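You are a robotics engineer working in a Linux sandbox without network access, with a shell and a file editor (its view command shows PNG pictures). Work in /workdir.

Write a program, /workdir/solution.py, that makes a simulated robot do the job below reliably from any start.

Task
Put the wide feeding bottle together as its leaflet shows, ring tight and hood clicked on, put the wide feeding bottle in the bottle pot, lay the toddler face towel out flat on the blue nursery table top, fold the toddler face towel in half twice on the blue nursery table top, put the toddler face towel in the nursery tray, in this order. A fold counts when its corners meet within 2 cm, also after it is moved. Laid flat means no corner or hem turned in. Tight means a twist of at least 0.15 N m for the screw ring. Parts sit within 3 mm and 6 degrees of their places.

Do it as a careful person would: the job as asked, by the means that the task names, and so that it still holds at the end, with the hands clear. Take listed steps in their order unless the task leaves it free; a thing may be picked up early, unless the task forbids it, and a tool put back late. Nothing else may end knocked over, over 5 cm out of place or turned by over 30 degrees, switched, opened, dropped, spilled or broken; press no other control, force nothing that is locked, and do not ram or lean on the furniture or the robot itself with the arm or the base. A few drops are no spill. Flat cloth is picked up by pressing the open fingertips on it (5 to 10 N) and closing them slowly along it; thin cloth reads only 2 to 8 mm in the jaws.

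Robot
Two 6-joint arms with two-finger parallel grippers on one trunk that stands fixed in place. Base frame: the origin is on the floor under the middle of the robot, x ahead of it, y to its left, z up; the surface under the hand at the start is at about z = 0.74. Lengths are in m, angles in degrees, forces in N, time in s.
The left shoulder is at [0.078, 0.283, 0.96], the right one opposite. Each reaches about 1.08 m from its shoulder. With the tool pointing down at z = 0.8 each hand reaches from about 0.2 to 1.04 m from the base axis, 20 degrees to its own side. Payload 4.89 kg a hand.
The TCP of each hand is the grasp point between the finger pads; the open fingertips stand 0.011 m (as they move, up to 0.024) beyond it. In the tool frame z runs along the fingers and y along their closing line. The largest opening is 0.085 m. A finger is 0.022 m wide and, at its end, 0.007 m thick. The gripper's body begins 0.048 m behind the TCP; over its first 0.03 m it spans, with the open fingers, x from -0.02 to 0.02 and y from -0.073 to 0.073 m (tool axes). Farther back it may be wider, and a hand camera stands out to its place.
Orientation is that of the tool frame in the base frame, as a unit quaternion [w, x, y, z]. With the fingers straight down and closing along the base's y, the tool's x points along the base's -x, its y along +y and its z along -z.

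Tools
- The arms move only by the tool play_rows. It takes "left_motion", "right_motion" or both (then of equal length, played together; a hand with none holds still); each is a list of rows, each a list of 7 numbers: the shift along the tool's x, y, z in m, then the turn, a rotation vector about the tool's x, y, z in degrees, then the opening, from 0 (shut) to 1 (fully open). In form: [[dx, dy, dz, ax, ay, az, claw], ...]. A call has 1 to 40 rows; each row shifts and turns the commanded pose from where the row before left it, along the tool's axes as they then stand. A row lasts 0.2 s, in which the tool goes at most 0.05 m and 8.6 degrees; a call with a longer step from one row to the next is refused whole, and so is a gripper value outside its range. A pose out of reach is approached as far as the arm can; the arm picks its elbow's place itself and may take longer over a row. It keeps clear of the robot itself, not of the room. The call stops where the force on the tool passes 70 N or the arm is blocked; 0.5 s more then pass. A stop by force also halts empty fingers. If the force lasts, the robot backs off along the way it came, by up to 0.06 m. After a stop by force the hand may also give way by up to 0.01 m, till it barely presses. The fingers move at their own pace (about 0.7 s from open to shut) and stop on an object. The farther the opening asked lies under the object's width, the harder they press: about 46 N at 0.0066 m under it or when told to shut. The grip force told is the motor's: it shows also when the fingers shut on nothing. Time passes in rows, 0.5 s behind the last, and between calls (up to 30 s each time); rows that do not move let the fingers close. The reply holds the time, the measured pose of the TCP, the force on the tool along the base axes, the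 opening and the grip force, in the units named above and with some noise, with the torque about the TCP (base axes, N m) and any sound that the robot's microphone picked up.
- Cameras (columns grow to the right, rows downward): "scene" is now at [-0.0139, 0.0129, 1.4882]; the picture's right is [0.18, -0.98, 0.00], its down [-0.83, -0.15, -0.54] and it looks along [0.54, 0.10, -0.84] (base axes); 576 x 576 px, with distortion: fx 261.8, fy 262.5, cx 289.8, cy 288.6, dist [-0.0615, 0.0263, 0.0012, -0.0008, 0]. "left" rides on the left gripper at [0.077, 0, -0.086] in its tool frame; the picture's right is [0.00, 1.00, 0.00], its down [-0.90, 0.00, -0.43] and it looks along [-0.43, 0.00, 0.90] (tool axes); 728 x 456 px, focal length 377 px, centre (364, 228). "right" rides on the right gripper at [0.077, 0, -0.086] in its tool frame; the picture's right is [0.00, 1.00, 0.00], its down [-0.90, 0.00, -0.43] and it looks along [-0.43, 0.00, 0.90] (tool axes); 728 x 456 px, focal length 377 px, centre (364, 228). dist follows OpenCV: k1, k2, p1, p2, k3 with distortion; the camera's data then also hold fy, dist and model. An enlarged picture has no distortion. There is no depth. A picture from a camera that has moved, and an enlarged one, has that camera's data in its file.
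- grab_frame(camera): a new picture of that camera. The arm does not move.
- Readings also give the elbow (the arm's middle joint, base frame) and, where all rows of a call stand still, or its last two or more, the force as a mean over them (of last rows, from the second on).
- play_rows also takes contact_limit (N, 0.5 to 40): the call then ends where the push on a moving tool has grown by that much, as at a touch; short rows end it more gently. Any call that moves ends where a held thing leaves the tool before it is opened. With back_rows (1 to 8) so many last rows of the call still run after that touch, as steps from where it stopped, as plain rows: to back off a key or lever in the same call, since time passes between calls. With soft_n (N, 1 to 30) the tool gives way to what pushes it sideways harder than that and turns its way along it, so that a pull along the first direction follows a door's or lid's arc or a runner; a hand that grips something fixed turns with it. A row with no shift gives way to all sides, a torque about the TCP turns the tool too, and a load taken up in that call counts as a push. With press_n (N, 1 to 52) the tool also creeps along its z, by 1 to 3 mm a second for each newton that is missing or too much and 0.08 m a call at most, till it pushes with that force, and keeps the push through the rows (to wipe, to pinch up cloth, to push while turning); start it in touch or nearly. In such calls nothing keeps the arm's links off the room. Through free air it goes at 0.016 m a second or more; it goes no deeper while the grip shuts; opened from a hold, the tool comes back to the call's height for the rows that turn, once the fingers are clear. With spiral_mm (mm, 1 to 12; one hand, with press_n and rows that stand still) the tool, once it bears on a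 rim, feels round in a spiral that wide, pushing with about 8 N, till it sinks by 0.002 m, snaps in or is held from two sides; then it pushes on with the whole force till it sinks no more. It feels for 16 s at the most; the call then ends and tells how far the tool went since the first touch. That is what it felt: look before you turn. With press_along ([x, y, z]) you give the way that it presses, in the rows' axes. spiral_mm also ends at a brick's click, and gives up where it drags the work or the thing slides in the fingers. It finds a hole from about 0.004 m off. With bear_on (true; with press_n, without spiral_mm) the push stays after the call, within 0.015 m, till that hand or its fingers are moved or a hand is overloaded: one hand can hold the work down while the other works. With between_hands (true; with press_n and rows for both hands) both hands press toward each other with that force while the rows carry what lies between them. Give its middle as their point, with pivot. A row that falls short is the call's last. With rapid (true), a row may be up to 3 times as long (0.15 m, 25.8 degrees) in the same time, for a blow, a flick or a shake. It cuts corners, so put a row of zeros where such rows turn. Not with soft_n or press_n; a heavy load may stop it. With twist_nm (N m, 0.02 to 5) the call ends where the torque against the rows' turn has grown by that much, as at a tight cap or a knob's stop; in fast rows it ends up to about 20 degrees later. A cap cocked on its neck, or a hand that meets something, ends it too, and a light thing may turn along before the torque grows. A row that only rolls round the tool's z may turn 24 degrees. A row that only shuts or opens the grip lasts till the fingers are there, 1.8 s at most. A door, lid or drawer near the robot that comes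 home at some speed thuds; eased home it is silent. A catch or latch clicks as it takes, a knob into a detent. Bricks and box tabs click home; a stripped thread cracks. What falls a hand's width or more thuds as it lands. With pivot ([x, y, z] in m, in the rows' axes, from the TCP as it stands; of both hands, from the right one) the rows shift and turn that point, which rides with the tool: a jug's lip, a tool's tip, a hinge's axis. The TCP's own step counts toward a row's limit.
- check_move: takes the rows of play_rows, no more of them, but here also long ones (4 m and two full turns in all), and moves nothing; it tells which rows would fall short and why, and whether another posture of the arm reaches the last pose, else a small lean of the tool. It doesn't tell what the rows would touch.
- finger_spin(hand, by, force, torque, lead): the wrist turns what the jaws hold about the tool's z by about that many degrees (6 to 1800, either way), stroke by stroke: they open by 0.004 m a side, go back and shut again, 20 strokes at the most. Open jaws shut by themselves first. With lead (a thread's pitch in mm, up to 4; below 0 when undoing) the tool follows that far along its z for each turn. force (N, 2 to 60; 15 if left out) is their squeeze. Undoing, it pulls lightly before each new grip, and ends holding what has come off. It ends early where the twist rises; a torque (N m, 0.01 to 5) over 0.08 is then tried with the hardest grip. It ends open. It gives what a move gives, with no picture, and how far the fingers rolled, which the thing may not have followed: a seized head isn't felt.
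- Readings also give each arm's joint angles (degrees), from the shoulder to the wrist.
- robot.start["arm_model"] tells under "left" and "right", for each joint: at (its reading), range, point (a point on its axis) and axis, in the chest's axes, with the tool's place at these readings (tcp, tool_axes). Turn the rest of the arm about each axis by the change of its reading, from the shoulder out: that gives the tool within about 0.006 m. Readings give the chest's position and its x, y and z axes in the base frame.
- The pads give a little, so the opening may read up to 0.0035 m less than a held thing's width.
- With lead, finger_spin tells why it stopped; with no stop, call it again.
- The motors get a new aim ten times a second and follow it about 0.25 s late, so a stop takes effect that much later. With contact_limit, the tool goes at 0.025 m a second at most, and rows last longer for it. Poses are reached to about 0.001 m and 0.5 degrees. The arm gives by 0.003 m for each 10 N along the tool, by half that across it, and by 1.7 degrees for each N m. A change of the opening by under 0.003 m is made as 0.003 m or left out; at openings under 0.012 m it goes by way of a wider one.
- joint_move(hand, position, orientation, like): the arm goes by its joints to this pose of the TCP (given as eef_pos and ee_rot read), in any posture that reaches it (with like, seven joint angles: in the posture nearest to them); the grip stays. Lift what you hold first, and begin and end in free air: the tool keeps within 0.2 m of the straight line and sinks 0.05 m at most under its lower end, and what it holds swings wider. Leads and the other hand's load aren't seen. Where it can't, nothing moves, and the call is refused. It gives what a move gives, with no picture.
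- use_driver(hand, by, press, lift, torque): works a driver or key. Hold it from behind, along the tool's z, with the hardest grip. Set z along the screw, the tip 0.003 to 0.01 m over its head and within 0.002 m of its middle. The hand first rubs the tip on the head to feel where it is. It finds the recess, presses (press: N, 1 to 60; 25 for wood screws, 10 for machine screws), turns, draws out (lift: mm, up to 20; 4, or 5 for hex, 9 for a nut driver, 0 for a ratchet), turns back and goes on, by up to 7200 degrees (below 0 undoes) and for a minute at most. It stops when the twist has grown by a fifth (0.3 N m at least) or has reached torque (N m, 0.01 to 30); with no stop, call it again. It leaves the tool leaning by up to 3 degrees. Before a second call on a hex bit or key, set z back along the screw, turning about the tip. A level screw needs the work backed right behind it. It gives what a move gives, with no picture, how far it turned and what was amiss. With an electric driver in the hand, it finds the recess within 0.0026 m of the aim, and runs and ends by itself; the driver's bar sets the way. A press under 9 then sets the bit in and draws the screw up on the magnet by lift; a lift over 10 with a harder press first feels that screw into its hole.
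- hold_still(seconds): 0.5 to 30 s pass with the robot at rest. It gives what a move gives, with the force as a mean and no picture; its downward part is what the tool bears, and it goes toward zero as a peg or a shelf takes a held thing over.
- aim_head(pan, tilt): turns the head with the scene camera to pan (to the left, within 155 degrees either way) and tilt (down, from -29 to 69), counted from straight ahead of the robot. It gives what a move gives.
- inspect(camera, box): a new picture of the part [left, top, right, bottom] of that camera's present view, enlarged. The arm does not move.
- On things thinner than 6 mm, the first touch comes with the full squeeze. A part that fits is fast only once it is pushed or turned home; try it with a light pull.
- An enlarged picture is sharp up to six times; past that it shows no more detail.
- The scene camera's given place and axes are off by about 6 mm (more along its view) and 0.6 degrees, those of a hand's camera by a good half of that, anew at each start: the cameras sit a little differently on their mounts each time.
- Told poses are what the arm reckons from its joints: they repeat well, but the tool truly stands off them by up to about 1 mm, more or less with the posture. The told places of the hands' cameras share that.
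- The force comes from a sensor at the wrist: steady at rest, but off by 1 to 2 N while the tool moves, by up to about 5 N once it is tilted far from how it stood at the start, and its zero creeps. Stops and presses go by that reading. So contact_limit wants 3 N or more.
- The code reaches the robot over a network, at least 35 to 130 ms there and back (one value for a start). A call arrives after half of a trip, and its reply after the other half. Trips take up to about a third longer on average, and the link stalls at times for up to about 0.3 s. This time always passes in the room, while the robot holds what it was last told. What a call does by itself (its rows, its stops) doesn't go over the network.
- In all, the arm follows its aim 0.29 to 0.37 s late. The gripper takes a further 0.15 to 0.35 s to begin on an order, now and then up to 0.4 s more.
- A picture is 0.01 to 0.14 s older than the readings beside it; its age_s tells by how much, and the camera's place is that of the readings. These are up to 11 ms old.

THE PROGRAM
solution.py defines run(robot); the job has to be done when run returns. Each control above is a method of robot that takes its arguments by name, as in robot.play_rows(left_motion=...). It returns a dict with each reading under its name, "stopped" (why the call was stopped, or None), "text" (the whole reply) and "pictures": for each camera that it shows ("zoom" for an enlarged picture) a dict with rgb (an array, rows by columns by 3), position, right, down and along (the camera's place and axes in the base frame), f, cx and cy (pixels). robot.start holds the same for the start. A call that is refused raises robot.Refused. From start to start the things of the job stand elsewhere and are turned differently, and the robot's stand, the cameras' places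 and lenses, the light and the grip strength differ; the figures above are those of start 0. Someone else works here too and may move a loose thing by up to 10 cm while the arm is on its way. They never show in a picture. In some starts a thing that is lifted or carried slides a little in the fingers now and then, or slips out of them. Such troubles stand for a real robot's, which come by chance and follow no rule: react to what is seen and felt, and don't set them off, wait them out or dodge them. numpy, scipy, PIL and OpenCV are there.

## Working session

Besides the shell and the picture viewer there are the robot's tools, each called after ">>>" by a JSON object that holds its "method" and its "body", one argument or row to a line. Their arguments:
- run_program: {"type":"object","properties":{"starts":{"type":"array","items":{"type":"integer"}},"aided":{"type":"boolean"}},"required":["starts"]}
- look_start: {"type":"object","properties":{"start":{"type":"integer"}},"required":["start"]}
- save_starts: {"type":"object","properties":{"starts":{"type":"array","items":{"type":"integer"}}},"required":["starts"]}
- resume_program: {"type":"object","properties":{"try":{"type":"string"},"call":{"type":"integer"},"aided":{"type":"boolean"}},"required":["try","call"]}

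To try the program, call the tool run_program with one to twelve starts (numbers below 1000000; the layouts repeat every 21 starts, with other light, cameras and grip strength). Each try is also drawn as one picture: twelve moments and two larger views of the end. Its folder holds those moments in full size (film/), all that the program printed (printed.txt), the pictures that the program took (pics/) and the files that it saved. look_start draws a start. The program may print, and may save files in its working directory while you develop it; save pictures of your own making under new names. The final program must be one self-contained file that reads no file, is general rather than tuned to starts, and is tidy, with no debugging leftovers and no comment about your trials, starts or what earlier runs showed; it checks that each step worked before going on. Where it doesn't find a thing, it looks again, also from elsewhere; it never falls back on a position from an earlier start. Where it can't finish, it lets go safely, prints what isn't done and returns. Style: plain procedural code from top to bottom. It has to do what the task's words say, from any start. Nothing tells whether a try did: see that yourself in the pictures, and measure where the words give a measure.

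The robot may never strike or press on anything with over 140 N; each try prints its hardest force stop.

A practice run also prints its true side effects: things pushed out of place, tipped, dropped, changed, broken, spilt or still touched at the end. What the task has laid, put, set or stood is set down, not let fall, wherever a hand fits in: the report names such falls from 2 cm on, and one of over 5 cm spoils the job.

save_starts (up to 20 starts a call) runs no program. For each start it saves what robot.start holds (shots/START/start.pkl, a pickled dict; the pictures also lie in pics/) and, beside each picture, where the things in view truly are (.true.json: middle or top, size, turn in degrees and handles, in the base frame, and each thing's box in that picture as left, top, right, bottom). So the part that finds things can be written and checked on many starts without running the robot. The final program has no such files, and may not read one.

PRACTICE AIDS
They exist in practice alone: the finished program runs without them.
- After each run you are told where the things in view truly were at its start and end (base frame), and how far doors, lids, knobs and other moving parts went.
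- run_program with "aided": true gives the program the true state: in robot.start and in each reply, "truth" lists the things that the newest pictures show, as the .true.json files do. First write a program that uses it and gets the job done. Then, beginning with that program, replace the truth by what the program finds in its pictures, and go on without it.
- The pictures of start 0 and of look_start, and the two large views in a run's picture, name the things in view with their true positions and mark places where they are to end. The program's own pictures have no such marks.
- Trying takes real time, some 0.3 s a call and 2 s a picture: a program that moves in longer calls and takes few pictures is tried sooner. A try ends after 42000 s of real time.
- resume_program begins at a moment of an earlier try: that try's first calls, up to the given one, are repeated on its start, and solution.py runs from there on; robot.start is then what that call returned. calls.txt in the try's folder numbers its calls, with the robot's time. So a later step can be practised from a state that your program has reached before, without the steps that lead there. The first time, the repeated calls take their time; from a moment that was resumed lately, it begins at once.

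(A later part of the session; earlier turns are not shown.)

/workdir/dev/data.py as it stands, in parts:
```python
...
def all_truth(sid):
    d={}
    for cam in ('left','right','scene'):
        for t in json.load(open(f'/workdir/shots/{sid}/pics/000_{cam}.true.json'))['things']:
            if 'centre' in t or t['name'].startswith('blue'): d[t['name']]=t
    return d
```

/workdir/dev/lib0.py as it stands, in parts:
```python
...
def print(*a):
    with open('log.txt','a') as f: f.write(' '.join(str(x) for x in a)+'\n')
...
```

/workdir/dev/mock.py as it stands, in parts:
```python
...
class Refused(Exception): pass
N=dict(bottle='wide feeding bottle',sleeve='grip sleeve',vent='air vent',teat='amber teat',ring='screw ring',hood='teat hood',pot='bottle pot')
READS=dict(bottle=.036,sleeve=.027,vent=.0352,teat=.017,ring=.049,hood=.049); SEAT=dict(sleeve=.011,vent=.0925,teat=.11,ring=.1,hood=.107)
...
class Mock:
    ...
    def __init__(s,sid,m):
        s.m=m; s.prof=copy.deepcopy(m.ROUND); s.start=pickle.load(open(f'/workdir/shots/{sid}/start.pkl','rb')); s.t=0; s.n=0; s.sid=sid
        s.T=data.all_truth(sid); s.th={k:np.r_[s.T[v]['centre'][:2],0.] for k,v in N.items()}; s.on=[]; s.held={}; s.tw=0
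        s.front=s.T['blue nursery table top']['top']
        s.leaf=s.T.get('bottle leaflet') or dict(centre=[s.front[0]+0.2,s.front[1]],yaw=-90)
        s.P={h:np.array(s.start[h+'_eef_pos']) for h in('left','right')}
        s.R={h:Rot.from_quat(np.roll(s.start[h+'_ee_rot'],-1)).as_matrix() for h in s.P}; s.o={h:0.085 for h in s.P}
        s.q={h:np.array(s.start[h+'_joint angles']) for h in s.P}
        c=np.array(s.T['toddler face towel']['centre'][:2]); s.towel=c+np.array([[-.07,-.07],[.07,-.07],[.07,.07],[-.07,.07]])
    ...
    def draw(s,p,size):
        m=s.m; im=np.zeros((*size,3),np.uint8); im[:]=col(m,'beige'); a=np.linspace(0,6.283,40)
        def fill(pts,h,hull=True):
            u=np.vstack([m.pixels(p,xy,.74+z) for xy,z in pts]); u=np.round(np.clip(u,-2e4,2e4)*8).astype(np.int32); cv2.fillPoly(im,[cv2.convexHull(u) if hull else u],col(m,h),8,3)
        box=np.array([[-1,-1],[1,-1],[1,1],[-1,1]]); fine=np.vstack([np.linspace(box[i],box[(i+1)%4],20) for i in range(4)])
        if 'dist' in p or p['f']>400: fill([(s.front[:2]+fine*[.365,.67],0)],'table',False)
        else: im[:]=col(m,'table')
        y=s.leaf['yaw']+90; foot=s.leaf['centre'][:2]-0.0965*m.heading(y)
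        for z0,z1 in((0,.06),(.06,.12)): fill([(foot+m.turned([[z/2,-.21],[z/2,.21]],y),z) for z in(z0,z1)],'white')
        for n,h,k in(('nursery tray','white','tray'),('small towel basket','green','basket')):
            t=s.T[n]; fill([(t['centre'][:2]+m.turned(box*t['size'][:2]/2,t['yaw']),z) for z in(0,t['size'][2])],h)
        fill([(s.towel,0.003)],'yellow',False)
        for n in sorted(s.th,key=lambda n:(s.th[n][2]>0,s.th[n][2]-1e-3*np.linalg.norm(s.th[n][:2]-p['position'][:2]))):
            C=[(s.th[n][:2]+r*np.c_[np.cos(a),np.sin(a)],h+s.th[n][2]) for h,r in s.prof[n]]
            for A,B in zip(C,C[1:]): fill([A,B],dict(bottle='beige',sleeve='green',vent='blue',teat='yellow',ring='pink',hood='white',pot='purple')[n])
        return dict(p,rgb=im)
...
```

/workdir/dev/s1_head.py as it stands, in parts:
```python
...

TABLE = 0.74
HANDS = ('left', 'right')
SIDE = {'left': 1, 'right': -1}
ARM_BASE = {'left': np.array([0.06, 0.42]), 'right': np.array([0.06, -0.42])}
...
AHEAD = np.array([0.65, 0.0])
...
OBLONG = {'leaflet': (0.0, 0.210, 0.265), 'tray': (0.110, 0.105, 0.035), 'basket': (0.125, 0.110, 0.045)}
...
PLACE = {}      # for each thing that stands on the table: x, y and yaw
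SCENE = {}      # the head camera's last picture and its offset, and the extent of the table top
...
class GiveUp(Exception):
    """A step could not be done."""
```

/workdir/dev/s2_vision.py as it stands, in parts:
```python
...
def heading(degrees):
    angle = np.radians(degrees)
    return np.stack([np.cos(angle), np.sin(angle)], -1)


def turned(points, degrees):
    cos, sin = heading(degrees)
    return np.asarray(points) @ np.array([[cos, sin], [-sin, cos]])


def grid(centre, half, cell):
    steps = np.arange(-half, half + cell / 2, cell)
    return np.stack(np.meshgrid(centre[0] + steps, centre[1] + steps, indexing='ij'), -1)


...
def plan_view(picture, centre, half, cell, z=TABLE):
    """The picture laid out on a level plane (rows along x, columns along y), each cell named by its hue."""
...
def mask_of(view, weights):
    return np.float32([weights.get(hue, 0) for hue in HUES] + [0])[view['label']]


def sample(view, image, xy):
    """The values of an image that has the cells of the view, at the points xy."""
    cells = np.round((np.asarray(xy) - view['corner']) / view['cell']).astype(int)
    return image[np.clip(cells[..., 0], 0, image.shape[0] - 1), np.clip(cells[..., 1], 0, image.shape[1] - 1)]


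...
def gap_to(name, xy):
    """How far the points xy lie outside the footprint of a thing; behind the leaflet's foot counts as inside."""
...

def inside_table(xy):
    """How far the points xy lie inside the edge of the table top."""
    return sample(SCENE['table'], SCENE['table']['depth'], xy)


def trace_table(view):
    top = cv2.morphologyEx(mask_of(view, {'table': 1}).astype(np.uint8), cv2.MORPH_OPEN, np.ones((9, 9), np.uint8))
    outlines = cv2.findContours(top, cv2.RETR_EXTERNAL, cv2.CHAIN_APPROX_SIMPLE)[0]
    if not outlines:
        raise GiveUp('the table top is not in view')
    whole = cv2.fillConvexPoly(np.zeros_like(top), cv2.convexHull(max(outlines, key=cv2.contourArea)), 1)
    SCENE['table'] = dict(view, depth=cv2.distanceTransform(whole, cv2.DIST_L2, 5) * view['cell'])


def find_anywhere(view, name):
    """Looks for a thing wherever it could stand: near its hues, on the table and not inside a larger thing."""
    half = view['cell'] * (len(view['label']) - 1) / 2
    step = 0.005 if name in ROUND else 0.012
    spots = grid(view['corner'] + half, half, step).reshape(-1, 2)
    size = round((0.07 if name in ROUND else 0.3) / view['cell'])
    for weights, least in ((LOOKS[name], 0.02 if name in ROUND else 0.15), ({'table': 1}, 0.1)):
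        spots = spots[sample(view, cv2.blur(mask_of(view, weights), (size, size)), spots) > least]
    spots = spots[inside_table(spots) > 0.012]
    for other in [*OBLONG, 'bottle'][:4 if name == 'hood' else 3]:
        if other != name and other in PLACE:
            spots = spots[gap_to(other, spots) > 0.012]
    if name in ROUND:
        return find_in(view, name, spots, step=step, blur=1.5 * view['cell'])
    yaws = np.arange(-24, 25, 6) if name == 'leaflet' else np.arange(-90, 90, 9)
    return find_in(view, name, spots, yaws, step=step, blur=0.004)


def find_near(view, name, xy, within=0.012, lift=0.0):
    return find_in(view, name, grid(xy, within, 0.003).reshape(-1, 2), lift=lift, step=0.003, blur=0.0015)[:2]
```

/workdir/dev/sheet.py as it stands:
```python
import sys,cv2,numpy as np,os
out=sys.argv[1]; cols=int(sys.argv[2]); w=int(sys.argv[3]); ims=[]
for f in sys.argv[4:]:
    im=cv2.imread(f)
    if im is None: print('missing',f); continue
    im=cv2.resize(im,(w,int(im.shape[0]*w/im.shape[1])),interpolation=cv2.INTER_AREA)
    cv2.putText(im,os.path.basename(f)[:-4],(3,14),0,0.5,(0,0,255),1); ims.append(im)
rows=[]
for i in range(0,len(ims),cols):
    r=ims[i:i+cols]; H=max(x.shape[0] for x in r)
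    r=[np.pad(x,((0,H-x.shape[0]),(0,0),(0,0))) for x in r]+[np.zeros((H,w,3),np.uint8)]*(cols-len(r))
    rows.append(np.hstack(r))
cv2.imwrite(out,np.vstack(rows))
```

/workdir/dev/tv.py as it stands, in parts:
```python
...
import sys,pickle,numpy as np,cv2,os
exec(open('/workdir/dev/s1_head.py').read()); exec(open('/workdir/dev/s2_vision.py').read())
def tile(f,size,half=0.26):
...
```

View /tmp/a.png

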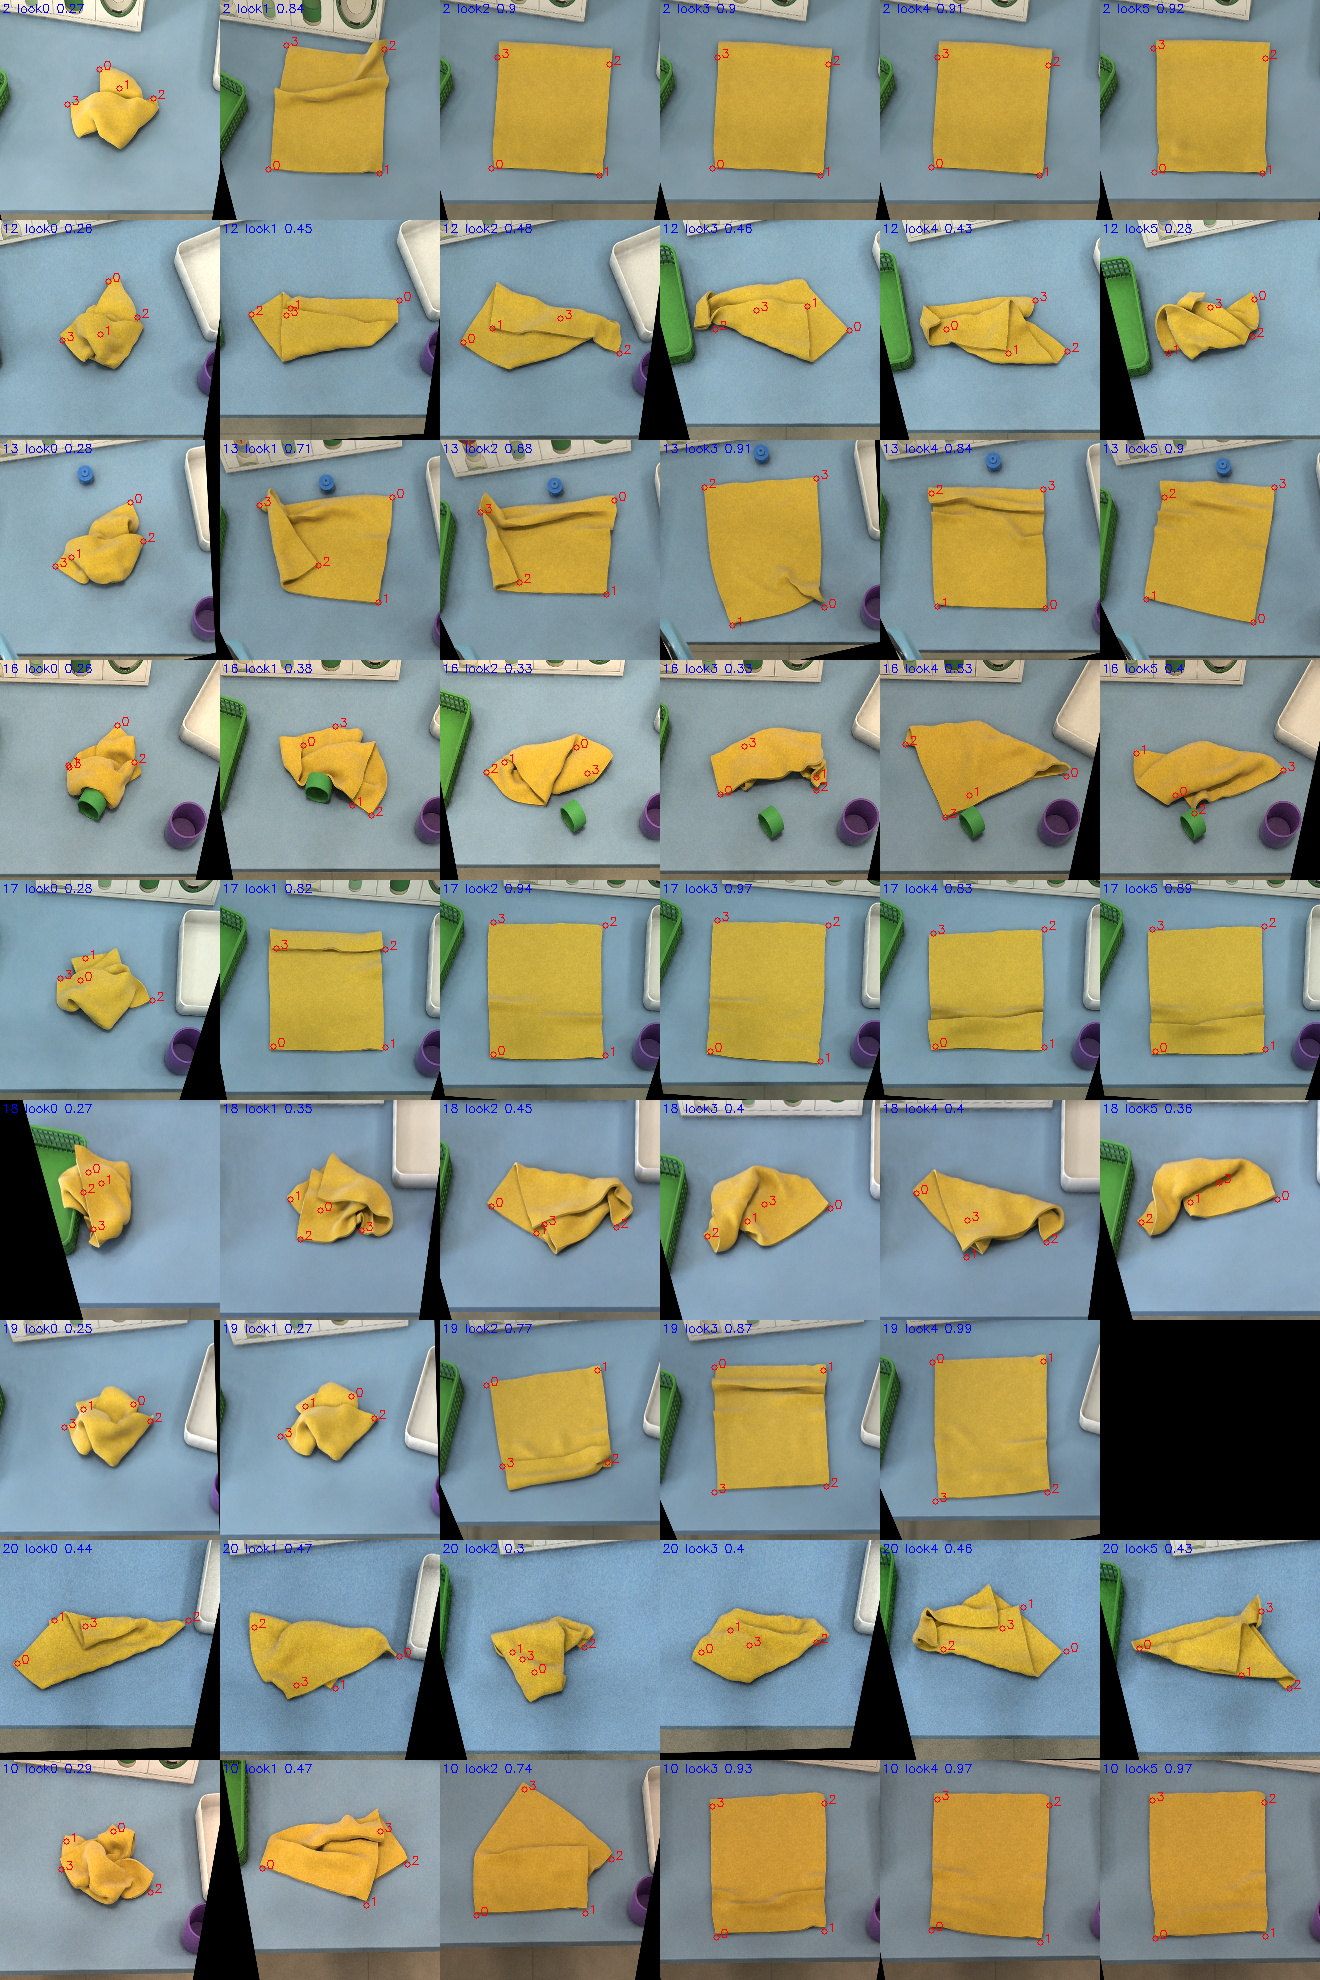

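```bash
cd /workdir; for s in 19 10 17 2 13; do echo == $s; grep -E "^M |GAPS|HELD|strip|extent|TOWEL (folded|in_tray)|HANG|pinched" runs/008_start$s/log.txt | tail -16 | cut -c1-190; done; nproc; free -g | head -2
```

```text
== 19
HANG [[0.751, 0.307, 0.743], [0.761, 0.047, 0.746], [0.745, 0.046, 1.046], [0.746, 0.319, 1.045]] 0.06
[217.1 w1932] pinched w=0.07 left p=[0.7358, 0.2896, 0.7671] yaw=-88.7 F=[-0.9, 0.7, 6.8] T=[-0.05, 0.18, 0.01] op=0.0087 gf=4.7 [-1.07, 0.16, 6.36]  []
[217.1 w1934] pinched w=0.07 right p=[0.7391, 0.0622, 0.7672] yaw=91.6 F=[0.8, -0.4, 6.6] T=[-0.04, 0.06, -0.02] op=0.004 gf=40.3 [0.1, -0.47, 5.97]  []
HELD [[0.456, 0.299, 0.751], [0.476, 0.055, 0.779], [0.441, 0.04, 0.744], [0.436, 0.308, 0.743]]
TOWEL folded1 [[0.426, 0.299, 0.755], [0.446, 0.038, 0.748], [0.444, 0.042, 0.743], [0.442, 0.309, 0.743]] 0.52 0.759
GAPS [[-0.016, -0.01], [0.002, -0.004]] along [-1.   -0.03]
strip 0.178054948780553
[238.1 w2179] pinched w=0.07 left p=[0.5123, 0.2933, 0.7709] yaw=0.5 F=[-0.6, -0.4, 8.2] T=[-0.04, 0.09, 0.0] op=0.0084 gf=40.6 [0.05, -1.33, 5.91]  []
HELD [[0.437, 0.07, 0.791], [0.447, 0.06, 0.748], [0.444, 0.065, 0.743], [0.46, 0.111, 0.784]]
TOWEL folded2 [[0.433, 0.042, 0.743], [0.447, 0.061, 0.748], [0.445, 0.066, 0.743], [0.439, 0.049, 0.761]] 0.29 0.774
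GAPS [[-0.012, -0.024], [0.002, -0.005], [0.0, 0.0], [-0.006, -0.017]] along [ 0.01 -1.  ]
extent 0.11465999917382717
[262.9 w2477] pinched w=0.075 right p=[0.5148, 0.1606, 0.7757] yaw=0.7 F=[-0.7, -1.5, 6.9] T=[-0.12, 0.07, 0.1] op=0.0115 gf=39.8 [0.07, -1.09, 5.06]  []
HANG [[0.564, -0.211, 0.828], [0.585, -0.2, 0.833], [0.598, -0.159, 0.807], [0.564, -0.226, 0.852]]
TOWEL in_tray [[0.564, -0.206, 0.748], [0.585, -0.199, 0.752], [0.573, -0.19, 0.747], [0.57, -0.198, 0.766]] 0.27 0.78
GAPS [[-0.009, -0.016, 0.001], [0.012, -0.009, 0.005], [0.0, 0.0, 0.0], [-0.003, -0.008, 0.019]]
== 10
HANG [[0.573, -0.236, 1.16], [0.537, -0.153, 0.951], [0.624, -0.11, 0.805], [0.561, -0.243, 0.937]] 0.14
[139.4 w1059] pinched w=0.06 left p=[0.5918, 0.2249, 0.7685] yaw=-110.4 F=[0.9, -0.8, 6.6] T=[0.09, -0.02, 0.02] op=0.0079 gf=5.4 [0.65, -0.84, 6.25]  []
[139.4 w1063] pinched w=0.06 right p=[0.5173, 0.0122, 0.7735] yaw=70.1 F=[-0.4, -0.7, 7.0] T=[0.03, -0.12, 0.0] op=0.0061 gf=31.4 [0.47, -0.66, 7.13]  []
HANG [[0.738, 0.135, 1.032], [0.737, -0.131, 1.041], [0.75, -0.189, 0.952], [0.791, 0.011, 0.792]] 0.17
[173.2 w1545] pinched w=0.06 left p=[0.4739, 0.1148, 0.7677] yaw=-90.0 F=[1.4, -1.4, 6.9] T=[0.03, 0.0, -0.01] op=0.0076 gf=6.2 [1.03, -0.86, 6.49]  []
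[173.2 w1550] pinched w=0.06 right p=[0.4814, -0.1103, 0.7701] yaw=86.4 F=[0.9, -0.3, 6.8] T=[0.01, -0.14, -0.02] op=0.0072 gf=4.6 [1.03, -0.34, 6.43]  []
HANG [[0.738, 0.14, 1.039], [0.74, -0.127, 1.029], [0.728, -0.128, 0.761], [0.722, 0.137, 0.76]] 0.1
[208.9 w2028] pinched w=0.06 left p=[0.4636, 0.1133, 0.7706] yaw=-84.9 F=[0.1, -2.1, 12.5] T=[-0.01, 0.05, -0.03] op=0.0079 gf=30.1 [0.68, -0.47, 7.52]  []
[208.9 w2032] pinched w=0.06 right p=[0.4742, -0.107, 0.7667] yaw=93.6 F=[0.6, -1.3, 7.0] T=[0.07, -0.15, -0.01] op=0.0097 gf=42.1 [0.83, -0.51, 6.24]  []
HANG [[0.739, 0.136, 1.038], [0.743, -0.126, 1.047], [0.713, -0.12, 0.761], [0.727, 0.143, 0.762]] 0.12
[244.6 w2494] pinched w=0.06 left p=[0.4725, 0.1312, 0.7691] yaw=-95.1 F=[1.4, 0.2, 7.3] T=[0.07, 0.13, -0.01] op=0.0068 gf=22.2 [1.05, -0.33, 6.52]  []
[244.6 w2497] pinched w=0.06 right p=[0.4461, -0.0917, 0.7675] yaw=84.9 F=[-0.8, -0.8, 6.1] T=[0.02, -0.05, -0.01] op=0.0083 gf=11.2 [0.07, -0.82, 6.35]  []
HANG [[0.737, 0.138, 1.032], [0.745, -0.126, 1.042], [0.767, -0.11, 0.744], [0.764, 0.154, 0.759]] 0.13
[280.4 w2971] pinched w=0.06 left p=[0.4606, 0.1243, 0.7671] yaw=-84.5 F=[1.7, -2.0, 6.9] T=[-0.03, 0.01, -0.01] op=0.0076 gf=7.2 [1.09, -1.38, 6.48]  []
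[280.4 w2974] pinched w=0.06 right p=[0.4662, -0.1033, 0.7676] yaw=88.2 F=[0.3, 1.3, 7.1] T=[0.08, -0.06, 0.0] op=0.0079 gf=12.7 [0.11, 0.72, 6.61]  []
HANG [[0.745, 0.142, 1.046], [0.743, -0.131, 1.045], [0.745, -0.143, 0.77], [0.753, 0.122, 0.76]] 0.07
== 17
HANG [[0.42, 0.103, 0.743], [0.442, -0.146, 0.761], [0.432, -0.154, 1.054], [0.423, 0.101, 1.08]] 0.08
[142.0 w1101] pinched w=0.06 left p=[0.4531, 0.0879, 0.7678] yaw=-91.5 F=[0.7, -2.0, 7.1] T=[-0.01, -0.02, -0.01] op=0.0047 gf=28.9 [0.32, -0.98, 6.36]  []
[142.0 w1104] pinched w=0.06 right p=[0.4511, -0.1432, 0.7691] yaw=88.3 F=[0.4, 2.3, 7.0] T=[-0.01, -0.13, 0.01] op=0.0065 gf=20.2 [0.33, 1.53, 6.46]  []
HANG [[0.696, 0.101, 1.044], [0.695, -0.17, 1.048], [0.674, -0.155, 0.747], [0.691, 0.105, 0.758]] 0.11
[181.5 w1639] pinched w=0.06 left p=[0.4159, 0.0799, 0.7673] yaw=-94.0 F=[-0.9, 0.9, 7.8] T=[-0.01, 0.04, 0.01] op=0.008 gf=8.1 [-0.33, 0.41, 6.41]  []
[181.5 w1642] pinched w=0.06 right p=[0.4181, -0.1494, 0.7676] yaw=88.5 F=[1.5, 1.3, 6.9] T=[0.04, -0.01, -0.01] op=0.0087 gf=5.7 [0.67, 0.69, 6.29]  []
HANG [[0.695, 0.1, 1.044], [0.687, -0.167, 1.032], [0.656, -0.177, 0.764], [0.682, 0.082, 0.746]] 0.11
[215.4 w2074] pinched w=0.06 left p=[0.4187, 0.0814, 0.7673] yaw=-97.0 F=[0.9, -1.0, 6.7] T=[0.0, -0.04, -0.03] op=0.0068 gf=7.4 [0.66, -0.57, 6.41]  []
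[215.4 w2078] pinched w=0.06 right p=[0.3996, -0.1475, 0.7673] yaw=81.1 F=[1.0, 1.9, 7.3] T=[-0.01, -0.08, 0.0] op=0.0072 gf=5.5 [0.99, 0.7, 6.72]  []
HANG [[0.683, 0.101, 1.035], [0.692, -0.169, 1.035], [0.689, -0.161, 0.758], [0.695, 0.101, 0.758]] 0.06
[251.0 w2528] pinched w=0.06 left p=[0.4349, 0.0792, 0.771] yaw=-86.8 F=[-1.5, 0.6, 7.7] T=[0.06, -0.07, -0.02] op=0.0044 gf=41.7 [0.17, -0.2, 6.54]  []
[251.0 w2531] pinched w=0.06 right p=[0.4337, -0.1476, 0.7675] yaw=88.4 F=[1.1, -1.2, 6.6] T=[0.03, 0.02, 0.03] op=0.004 gf=37.5 [0.08, 0.02, 5.89]  []
HANG [[0.687, 0.1, 1.029], [0.689, -0.168, 1.029], [0.67, -0.166, 0.761], [0.684, 0.098, 0.763]] 0.11
[287.1 w3005] pinched w=0.06 left p=[0.4251, 0.0778, 0.7671] yaw=-87.0 F=[-1.5, 0.9, 7.6] T=[0.02, 0.0, 0.0] op=0.0061 gf=6.5 [-1.08, 0.29, 6.35]  []
[287.1 w3009] pinched w=0.06 right p=[0.4264, -0.1473, 0.7705] yaw=95.4 F=[-0.9, 2.1, 7.1] T=[0.01, 0.05, 0.03] op=0.0047 gf=26.5 [-0.33, 1.25, 6.9]  []
HANG [[0.692, 0.092, 1.034], [0.687, -0.174, 1.042], [0.664, -0.179, 0.767], [0.681, 0.085, 0.759]] 0.11
== 2
HANG [[0.694, 0.167, 1.042], [0.688, -0.097, 1.031], [0.695, -0.116, 0.759], [0.689, 0.149, 0.744]] 0.1
[288.4 w2950] pinched w=0.06 left p=[0.6718, 0.1293, 0.7696] yaw=-93.8 F=[1.3, 1.1, 7.3] T=[-0.12, -0.04, -0.01] op=0.0064 gf=5.4 [1.31, 0.23, 6.53]  []
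[288.4 w2954] pinched w=0.06 right p=[0.693, -0.0967, 0.7689] yaw=85.1 F=[-1.7, 0.1, 6.9] T=[-0.02, -0.05, -0.02] op=0.0076 gf=12.1 [-1.25, 0.26, 6.55]  []
HELD [[0.415, 0.163, 0.743], [0.406, -0.1, 0.744], [0.439, -0.094, 0.747], [0.485, 0.162, 0.755]]
TOWEL folded1 [[0.436, 0.164, 0.743], [0.428, -0.103, 0.744], [0.46, -0.1, 0.756], [0.507, 0.16, 0.756]] 0.46 0.764
GAPS [[0.071, -0.004], [0.032, 0.003]] along [-1.    0.08]
strip 0.1529728408233646
[309.8 w3164] pinched w=0.06 left p=[0.5055, 0.1368, 0.7714] yaw=-1.6 F=[1.1, 1.6, 6.7] T=[-0.1, 0.06, -0.02] op=0.0129 gf=36.6 [0.61, 0.16, 6.96]  []
HELD [[0.443, -0.034, 0.779], [0.424, -0.08, 0.744], [0.452, -0.085, 0.756], [0.503, -0.062, 0.776]]
TOWEL folded2 [[0.427, -0.09, 0.757], [0.422, -0.074, 0.743], [0.448, -0.08, 0.752], [0.493, -0.123, 0.744]] 0.26 0.781
GAPS [[0.005, -0.016], [0.0, 0.0], [0.026, -0.006], [0.071, -0.049]] along [-0.03 -1.  ]
extent 0.11078482362077255
[333.4 w3417] pinched w=0.075 right p=[0.4962, 0.0145, 0.7808] yaw=-1.9 F=[1.0, -0.6, 8.8] T=[-0.06, -0.03, -0.01] op=0.0136 gf=36.8 [0.25, -0.64, 5.5]  []
HANG [[0.634, -0.426, 0.873], [0.655, -0.35, 0.804], [0.657, -0.404, 0.84], [0.674, -0.411, 0.806]]
TOWEL in_tray [[0.634, -0.359, 0.78], [0.646, -0.372, 0.748], [0.66, -0.369, 0.755], [0.677, -0.405, 0.747]] 0.24 0.788
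GAPS [[-0.012, 0.013, 0.032], [0.0, 0.0, 0.0], [0.014, 0.003, 0.007], [0.031, -0.033, -0.001]]
== 13
HELD [[0.312, 0.057, 0.743], [0.33, 0.073, 0.773], [0.575, 0.088, 0.795], [0.575, 0.062, 0.742]]
TOWEL folded1 [[0.314, 0.055, 0.743], [0.322, 0.021, 0.743], [0.556, 0.063, 0.761], [0.579, 0.081, 0.743]] 0.48 0.772
GAPS [[-0.023, -0.018], [0.008, -0.034]] along [ 0.02 -1.  ]
strip 0.11748238454106148
[344.8 w3965] pinched w=0.07 right p=[0.5634, 0.0904, 0.7707] yaw=95.4 F=[1.3, 0.3, 6.7] T=[-0.04, 0.03, 0.02] op=0.0095 gf=40.9 [-0.62, -0.04, 7.17]  ['stops so far: 1, the hardest at 70 N'
[344.8 w3968] pinched w=0.07 left p=[0.5506, 0.2135, 0.7644] yaw=-84.0 F=[-0.4, -2.4, 7.8] T=[0.03, 0.04, 0.0] op=0.0 gf=28.2 [-0.55, -0.24, 4.99]  ['stops so far: 1, the hardest at 70 N']
[366.0 w4219] pinched w=0.078 right p=[0.5642, 0.0917, 0.7703] yaw=95.4 F=[0.7, -0.6, 6.5] T=[0.07, 0.05, 0.01] op=0.0095 gf=39.0 [-0.45, -0.03, 7.45]  ['stops so far: 1, the hardest at 70 N
[366.0 w4221] pinched w=0.078 left p=[0.5508, 0.2137, 0.7644] yaw=-84.0 F=[-1.4, 0.5, 8.3] T=[0.02, 0.03, 0.01] op=0.0 gf=31.6 [-0.67, 0.23, 5.21]  ['stops so far: 1, the hardest at 70 N']
HELD [[0.38, 0.026, 0.743], [0.395, -0.005, 0.743], [0.542, 0.074, 0.791], [0.572, 0.082, 0.743]]
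TOWEL folded2 [[0.38, 0.026, 0.743], [0.395, -0.005, 0.743], [0.542, 0.074, 0.791], [0.572, 0.082, 0.743]] 0.41 0.798
GAPS [[0.0, 0.0], [0.015, -0.031], [0.162, 0.048], [0.192, 0.056]] along [-1.  -0.1]
extent 0.2754346483052031
[397.1 w4454] pinched w=0.075 right p=[0.4482, 0.1026, 0.7731] yaw=95.3 F=[-0.5, 0.3, 1.2] T=[-0.06, -0.06, 0.03] op=0.0 gf=33.1 [-0.23, 0.19, 0.26]  ['stops so far: 1, the hardest at 70 N']
HANG [[0.38, 0.026, 0.743], [0.395, -0.005, 0.743], [0.542, 0.074, 0.791], [0.572, 0.082, 0.743]]
TOWEL in_tray [[0.38, 0.026, 0.743], [0.395, -0.005, 0.743], [0.542, 0.074, 0.791], [0.572, 0.082, 0.743]] 0.41 0.798
GAPS [[0.0, 0.0, 0.0], [0.015, -0.031, 0.0], [0.162, 0.048, 0.048], [0.192, 0.056, 0.0]]
2
               total        used        free      shared  buff/cache   available
Mem:               3           0           3           0           0           3
```

```bash
cd /workdir; cd runs/008_start19; python3 ../../dev/sheet.py /tmp/a.png 4 380 foldA0_pre_left.png foldA0_left.png foldB0_pre_left.png foldB0_left.png foldA_held.png folded1.png foldB_held.png folded2.png stack0_pre_right.png stack_pre_right.png stack_right.png stack_hang.png in_tray.png
```

```text
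missing stack0_pre_right.png[ WARN:0@0.105] global loadsave.cpp:275 findDecoder imread_('stack0_pre_right.png'): can't open/read file: check file path/integrity
```

View /tmp/a.png

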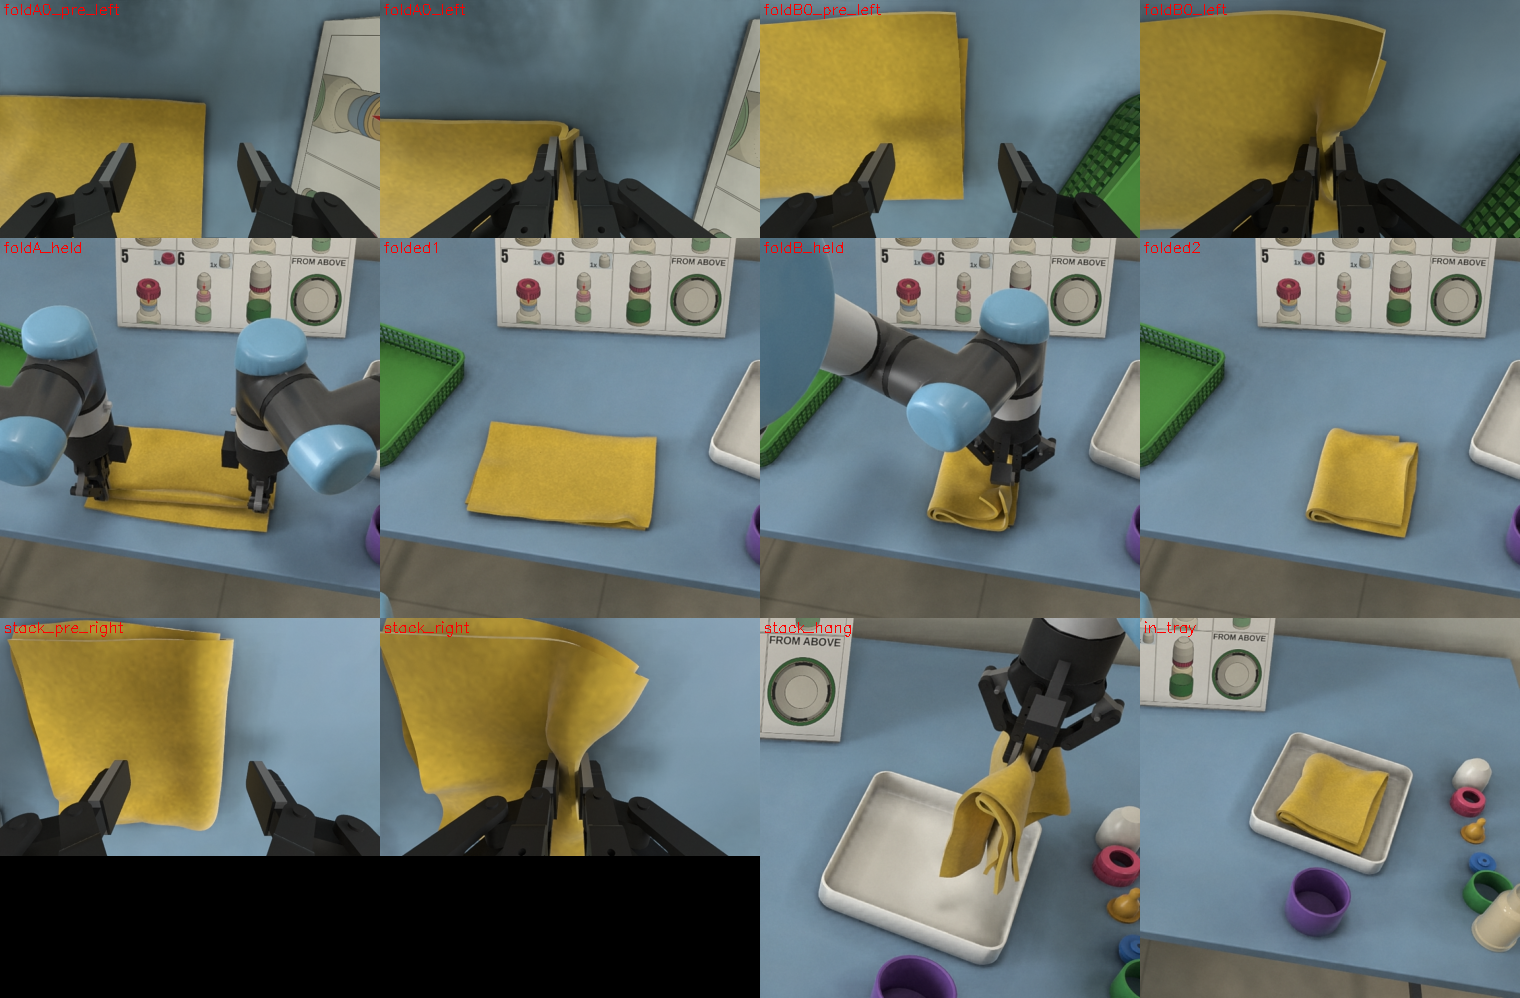

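```bash
cd /workdir; cat > /tmp/lay.py <<'E'
import sys; sys.path.insert(0,'/workdir/dev'); import data,numpy as np,cv2
exec(open('/workdir/dev/s1_head.py').read()); exec(open('/workdir/dev/s2_vision.py').read()); exec(open('/workdir/dev/s3_move.py').read())
tiles=[]
for sid in range(21):
    T=data.all_truth(sid); tb=T['blue nursery table top']; front=tb['top'][0]-0.365
    PLACE.clear()
    for n,k in(('nursery tray','tray'),('small towel basket','basket')):
        t=T[n]; PLACE[k]=np.r_[t['centre'][:2],t['yaw']+90]
    PLACE['pot']=np.r_[T['bottle pot']['centre'][:2],0]
    l=T.get('bottle leaflet')
    if l: y=l['yaw']+90; PLACE['leaflet']=np.r_[np.array(l['centre'][:2])-0.0965*heading(y),y]
    out=[]; im=np.zeros((260,330,3),np.uint8); G=grid((0.6,0.1),0.66,0.004)[::-1,::-1][50:310,:330]
    for n in PLACE: im[gap_to(n,G)<0]=(200,200,200)
    im[G[...,0]<front]=(60,60,60)
    for (dx,dy),col in(((0.1325,0.1675),(0,255,0)),((0.1675,0.1325),(0,0,255))):
        best=(-1,); s=np.linspace(-1,1,9); rim=np.vstack([np.c_[s,s*0+1],np.c_[s,s*0-1],np.c_[s*0+1,s],np.c_[s*0-1,s]])*(dx,dy)
        C=grid((front+0.2,0.1),0.25,0.01).reshape(-1,2)
        for yaw in range(-30,31,5):
            P=C[:,None]+turned(rim,yaw); room=P[...,0]-front
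            for n in PLACE: room=np.minimum(room,gap_to(n,P)-(0.02 if n=='leaflet' else 0))
            room=np.minimum(room.min(1),gap_to('pot',C)-0.09)-abs(yaw)*1e-4; i=room.argmax()
            if room[i]>best[0]: best=(room[i],C[i],yaw)
        out.append(f'{best[0]*1000:4.0f} at {best[1].round(2)} yaw {best[2]:3d}')
        Q=best[1]+turned(np.array([[1,1],[1,-1],[-1,-1],[-1,1]])*(dx,dy),best[2]); ij=(G[0,0]-Q)/0.004
        cv2.polylines(im,[ij[:,::-1].astype(np.int32)],True,col)
    cv2.putText(im,str(sid),(3,14),0,0.5,(0,255,255)); tiles.append(im[20:240])
    print(sid,'tableyaw',tb['yaw'],'front',round(front,2),'long y:',out[0],'| long x:',out[1], 'leaf' if l else 'noleaf')
tiles+=[tiles[0]*0]*3
cv2.imwrite('/tmp/a.png',np.vstack([np.hstack(tiles[i:i+4]) for i in range(0,24,4)]))
E
python3 /tmp/lay.py
```

```text
0 tableyaw -90.0 front 0.29 long y:   63 at [0.5  0.14] yaw  -5 | long x:   46 at [0.52 0.19] yaw  -5 leaf
1 tableyaw -90.0 front 0.39 long y:   73 at [0.8 0.1] yaw   5 | long x:  108 at [0.83 0.1 ] yaw   0 noleaf
2 tableyaw -90.0 front 0.34 long y:   98 at [0.79 0.08] yaw -30 | long x:  101 at [0.79 0.03] yaw   5 noleaf
3 tableyaw -90.0 front 0.29 long y:   21 at [0.45 0.05] yaw   0 | long x:   33 at [0.49 0.04] yaw   0 leaf
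4 tableyaw -90.0 front 0.39 long y:   54 at [0.84 0.04] yaw   0 | long x:   86 at [0.84 0.05] yaw   5 noleaf
5 tableyaw -90.0 front 0.39 long y:   61 at [0.59 0.07] yaw   0 | long x:   40 at [0.6  0.02] yaw   0 leaf
6 tableyaw -90.0 front 0.29 long y:   75 at [0.5  0.09] yaw   0 | long x:   43 at [0.5  0.02] yaw   0 leaf
7 tableyaw -90.0 front 0.39 long y:   58 at [ 0.84 -0.03] yaw   0 | long x:   92 at [ 0.84 -0.03] yaw   0 noleaf
8 tableyaw -90.0 front 0.29 long y:   17 at [0.58 0.04] yaw  -5 | long x:    9 at [0.51 0.09] yaw  -5 leaf
9 tableyaw -90.0 front 0.29 long y:    8 at [0.53 0.19] yaw -10 | long x:   10 at [0.52 0.2 ] yaw  15 leaf
10 tableyaw -90.0 front 0.39 long y:   94 at [0.82 0.  ] yaw  -5 | long x:  129 at [0.83 0.01] yaw   0 noleaf
11 tableyaw -90.0 front 0.29 long y:    8 at [ 0.5  -0.07] yaw   5 | long x:   19 at [0.56 0.35] yaw -30 leaf
12 tableyaw -90.0 front 0.29 long y:   49 at [0.53 0.01] yaw  15 | long x:   49 at [ 0.53 -0.01] yaw  10 leaf
13 tableyaw -90.0 front 0.24 long y:   66 at [0.44 0.16] yaw   0 | long x:   52 at [0.46 0.11] yaw   0 leaf
14 tableyaw -90.0 front 0.39 long y:   84 at [0.84 0.11] yaw  -5 | long x:  111 at [0.84 0.12] yaw   5 noleaf
15 tableyaw -90.0 front 0.34 long y:   46 at [0.79 0.09] yaw   0 | long x:   80 at [0.79 0.09] yaw   0 noleaf
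16 tableyaw -90.0 front 0.29 long y:   37 at [0.49 0.  ] yaw -10 | long x:   35 at [0.5  0.01] yaw   0 leaf
17 tableyaw -90.0 front 0.34 long y:   45 at [ 0.79 -0.06] yaw -30 | long x:   74 at [ 0.67 -0.06] yaw  -5 noleaf
18 tableyaw -90.0 front 0.44 long y:   33 at [0.89 0.1 ] yaw -30 | long x:   55 at [0.87 0.04] yaw   0 noleaf
19 tableyaw -90.0 front 0.39 long y:   80 at [0.84 0.17] yaw -30 | long x:   82 at [0.84 0.14] yaw -10 noleaf
20 tableyaw -90.0 front 0.34 long y:  101 at [ 0.79 -0.01] yaw  -5 | long x:  135 at [ 0.78 -0.02] yaw -10 noleaf
```

View /tmp/a.png

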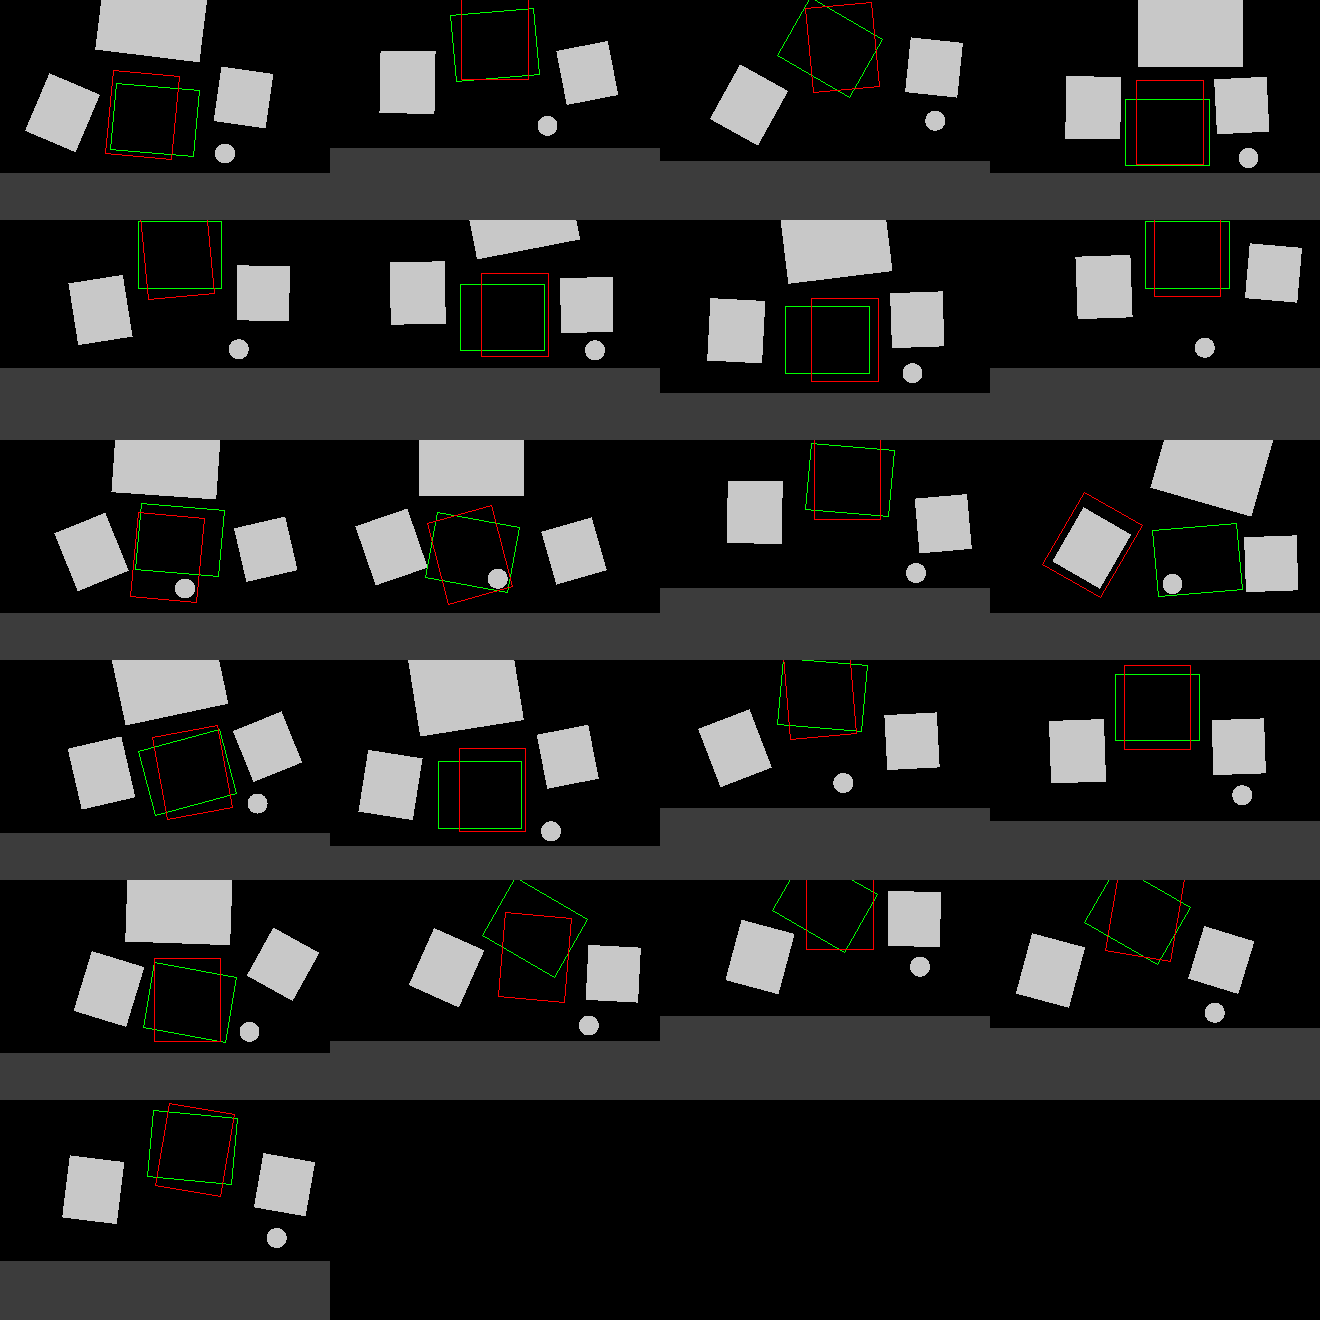

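```bash
cd /workdir; python3 - <<'E'
import re
p='dev/s2_vision.py'; s=open(p).read()
a=s.index('def inside_table'); b=s.index('def find_anywhere')
s=s[:a]+'''def inside_table(xy):
    """How far the points xy lie inside the edge of the table top."""
    offset = turned(np.asarray(xy) - SCENE['edge'][:2], -SCENE['edge'][2])
    return np.minimum(offset[..., 0], TABLE_HALF - np.abs(offset[..., 1]))


def trace_table(view):
    """Finds the table's front edge as the line that best parts the table's hue from what lies before it."""
    top = cv2.blur(mask_of(view, {'table': 1}) * (view['light'] > -0.35), (3, 3))
    starts = np.stack(np.broadcast_arrays(np.arange(0.1, 0.6, 0.002), 0.0), -1)[:, None]
    best = (0.25, None)
    for yaw in np.arange(-15, 16):
        line = starts + np.linspace(-0.3, 0.3, 40)[:, None] * heading(yaw + 90)
        score = np.mean([sample(view, top, line + (step, 0)) - sample(view, top, line - (step, 0))
                         for step in (0.003, 0.008, 0.02)], (0, 2))
        if score.max() > best[0]:
            best = (score.max(), np.r_[starts[score.argmax(), 0], yaw])
    if best[1] is None:
        raise GiveUp('the table top is not in view')
    SCENE['edge'] = best[1]


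'''+s[b:]
open(p,'w').write(s)
p='dev/s1_head.py'; s=open(p).read()
s=s.replace("TABLE = 0.74\n","TABLE = 0.74\nTABLE_HALF = 0.67\n"); open(p,'w').write(s)
E
cat > /tmp/t.py <<'E'
import sys; sys.path.insert(0,'/workdir/dev'); import data,numpy as np,cv2,time
for f in ('s1_head','s2_vision','s3_move'): exec(open(f'/workdir/dev/{f}.py').read())
for name,p,tr in data.starts():
    T=data.all_truth(name[:-1]); tb=T['blue nursery table top']; PLACE.clear()
    v=plan_view(p,AHEAD,0.8,0.002); t=time.time(); trace_table(v); t=time.time()-t
    d=[]
    for n,k in(('bottle pot','pot'),('screw ring','ring'),('air vent','vent')):
        c=np.array(T[n]['centre'][:2]); f,xy=find_near(v,k,c,0.03); d.append(c-xy)
    d=np.median(d,0)
    for n in OBLONG:
        fit,xy,yaw=find_anywhere(v,n); PLACE[n]=np.r_[xy,yaw]
    print(name,'err',round((SCENE['edge'][0]+d[0]-(tb['top'][0]-0.365))*1000),'yaw',SCENE['edge'][2],'ymid',tb['top'][1],'between',round((PLACE['tray'][1]+PLACE['basket'][1])/2,2),'leaf',PLACE['leaflet'].round(2),round(t,2))
E
python3 /tmp/t.py
```

```text
0s err -10 yaw 0.0 ymid 0.15 between 0.15 leaf [ 0.74  0.17 -7.5 ] 0.04
1s err -16 yaw 0.0 ymid 0.1 between 0.08 leaf [ 0.85  0.09 12.  ] 0.04
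2s err -18 yaw 0.0 ymid 0.05 between 0.03 leaf [ 0.79  0.15 -9.  ] 0.04
3s err -15 yaw 1.0 ymid 0.0 between 0.07 leaf [ 0.72 -0.02  0.  ] 0.04
4s err -18 yaw 1.0 ymid 0.05 between 0.04 leaf [  0.88   0.07 -13.5 ] 0.04
5s err -23 yaw 1.0 ymid 0.05 between 0.08 leaf [ 0.9  -0.02 12.  ] 0.04
6s err -14 yaw 1.0 ymid 0.1 between 0.09 leaf [0.76 0.04 7.5 ] 0.04
7s err -13 yaw 0.0 ymid 0.0 between -0.03 leaf [ 0.87 -0.   -4.5 ] 0.04
8s err -10 yaw 0.0 ymid 0.05 between 0.05 leaf [ 0.76  0.11 -4.5 ] 0.04
9s err -10 yaw 0.0 ymid 0.15 between 0.14 leaf [0.75 0.19 1.5 ] 0.04
10s err -21 yaw 1.0 ymid 0.0 between 0.01 leaf [ 0.86 -0.04 -7.5 ] 0.04
11s err -16 yaw 0.0 ymid 0.0 between -0.0 leaf [  0.75  -0.09 -16.5 ] 0.04
12s err -14 yaw 0.0 ymid 0.05 between 0.03 leaf [ 0.77  0.06 12.  ] 0.04
13s err -12 yaw 0.0 ymid 0.15 between 0.17 leaf [0.71 0.2  9.  ] 0.04
14s err -16 yaw 0.0 ymid 0.1 between 0.12 leaf [0.86 0.1  3.  ] 0.04
15s err -16 yaw 0.0 ymid 0.1 between 0.1 leaf [0.8  0.12 3.  ] 0.04
16s err -11 yaw 0.0 ymid 0.0 between -0.02 leaf [ 0.73  0.05 -1.5 ] 0.04
17s err -15 yaw 0.0 ymid -0.05 between -0.03 leaf [ 0.78 -0.13 -4.5 ] 0.04
18s err -24 yaw 1.0 ymid 0.05 between 0.06 leaf [0.93 0.08 0.  ] 0.04
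19s err -15 yaw 1.0 ymid 0.15 between 0.17 leaf [0.86 0.16 6.  ] 0.04
20s err -18 yaw 0.0 ymid 0.0 between 0.02 leaf [ 0.82 -0.04  6.  ] 0.04
21s err -9 yaw 1.0 ymid 0.15 between 0.15 leaf [ 0.76  0.18 -6.  ] 0.04
22s err -16 yaw 1.0 ymid 0.1 between 0.09 leaf [ 0.86  0.1  13.5 ] 0.04
23s err -10 yaw 0.0 ymid 0.05 between 0.06 leaf [ 0.78  0.18 -9.  ] 0.04
24s err -15 yaw 0.0 ymid 0.0 between 0.04 leaf [ 0.71 -0.05  0.  ] 0.04
25s err -13 yaw 0.0 ymid 0.05 between 0.02 leaf [  0.86   0.04 -13.5 ] 0.04
42s err -14 yaw 1.0 ymid 0.15 between 0.17 leaf [ 0.78  0.2  -7.5 ] 0.04
43s err -17 yaw 1.0 ymid 0.1 between 0.1 leaf [ 0.85  0.11 12.  ] 0.04
```

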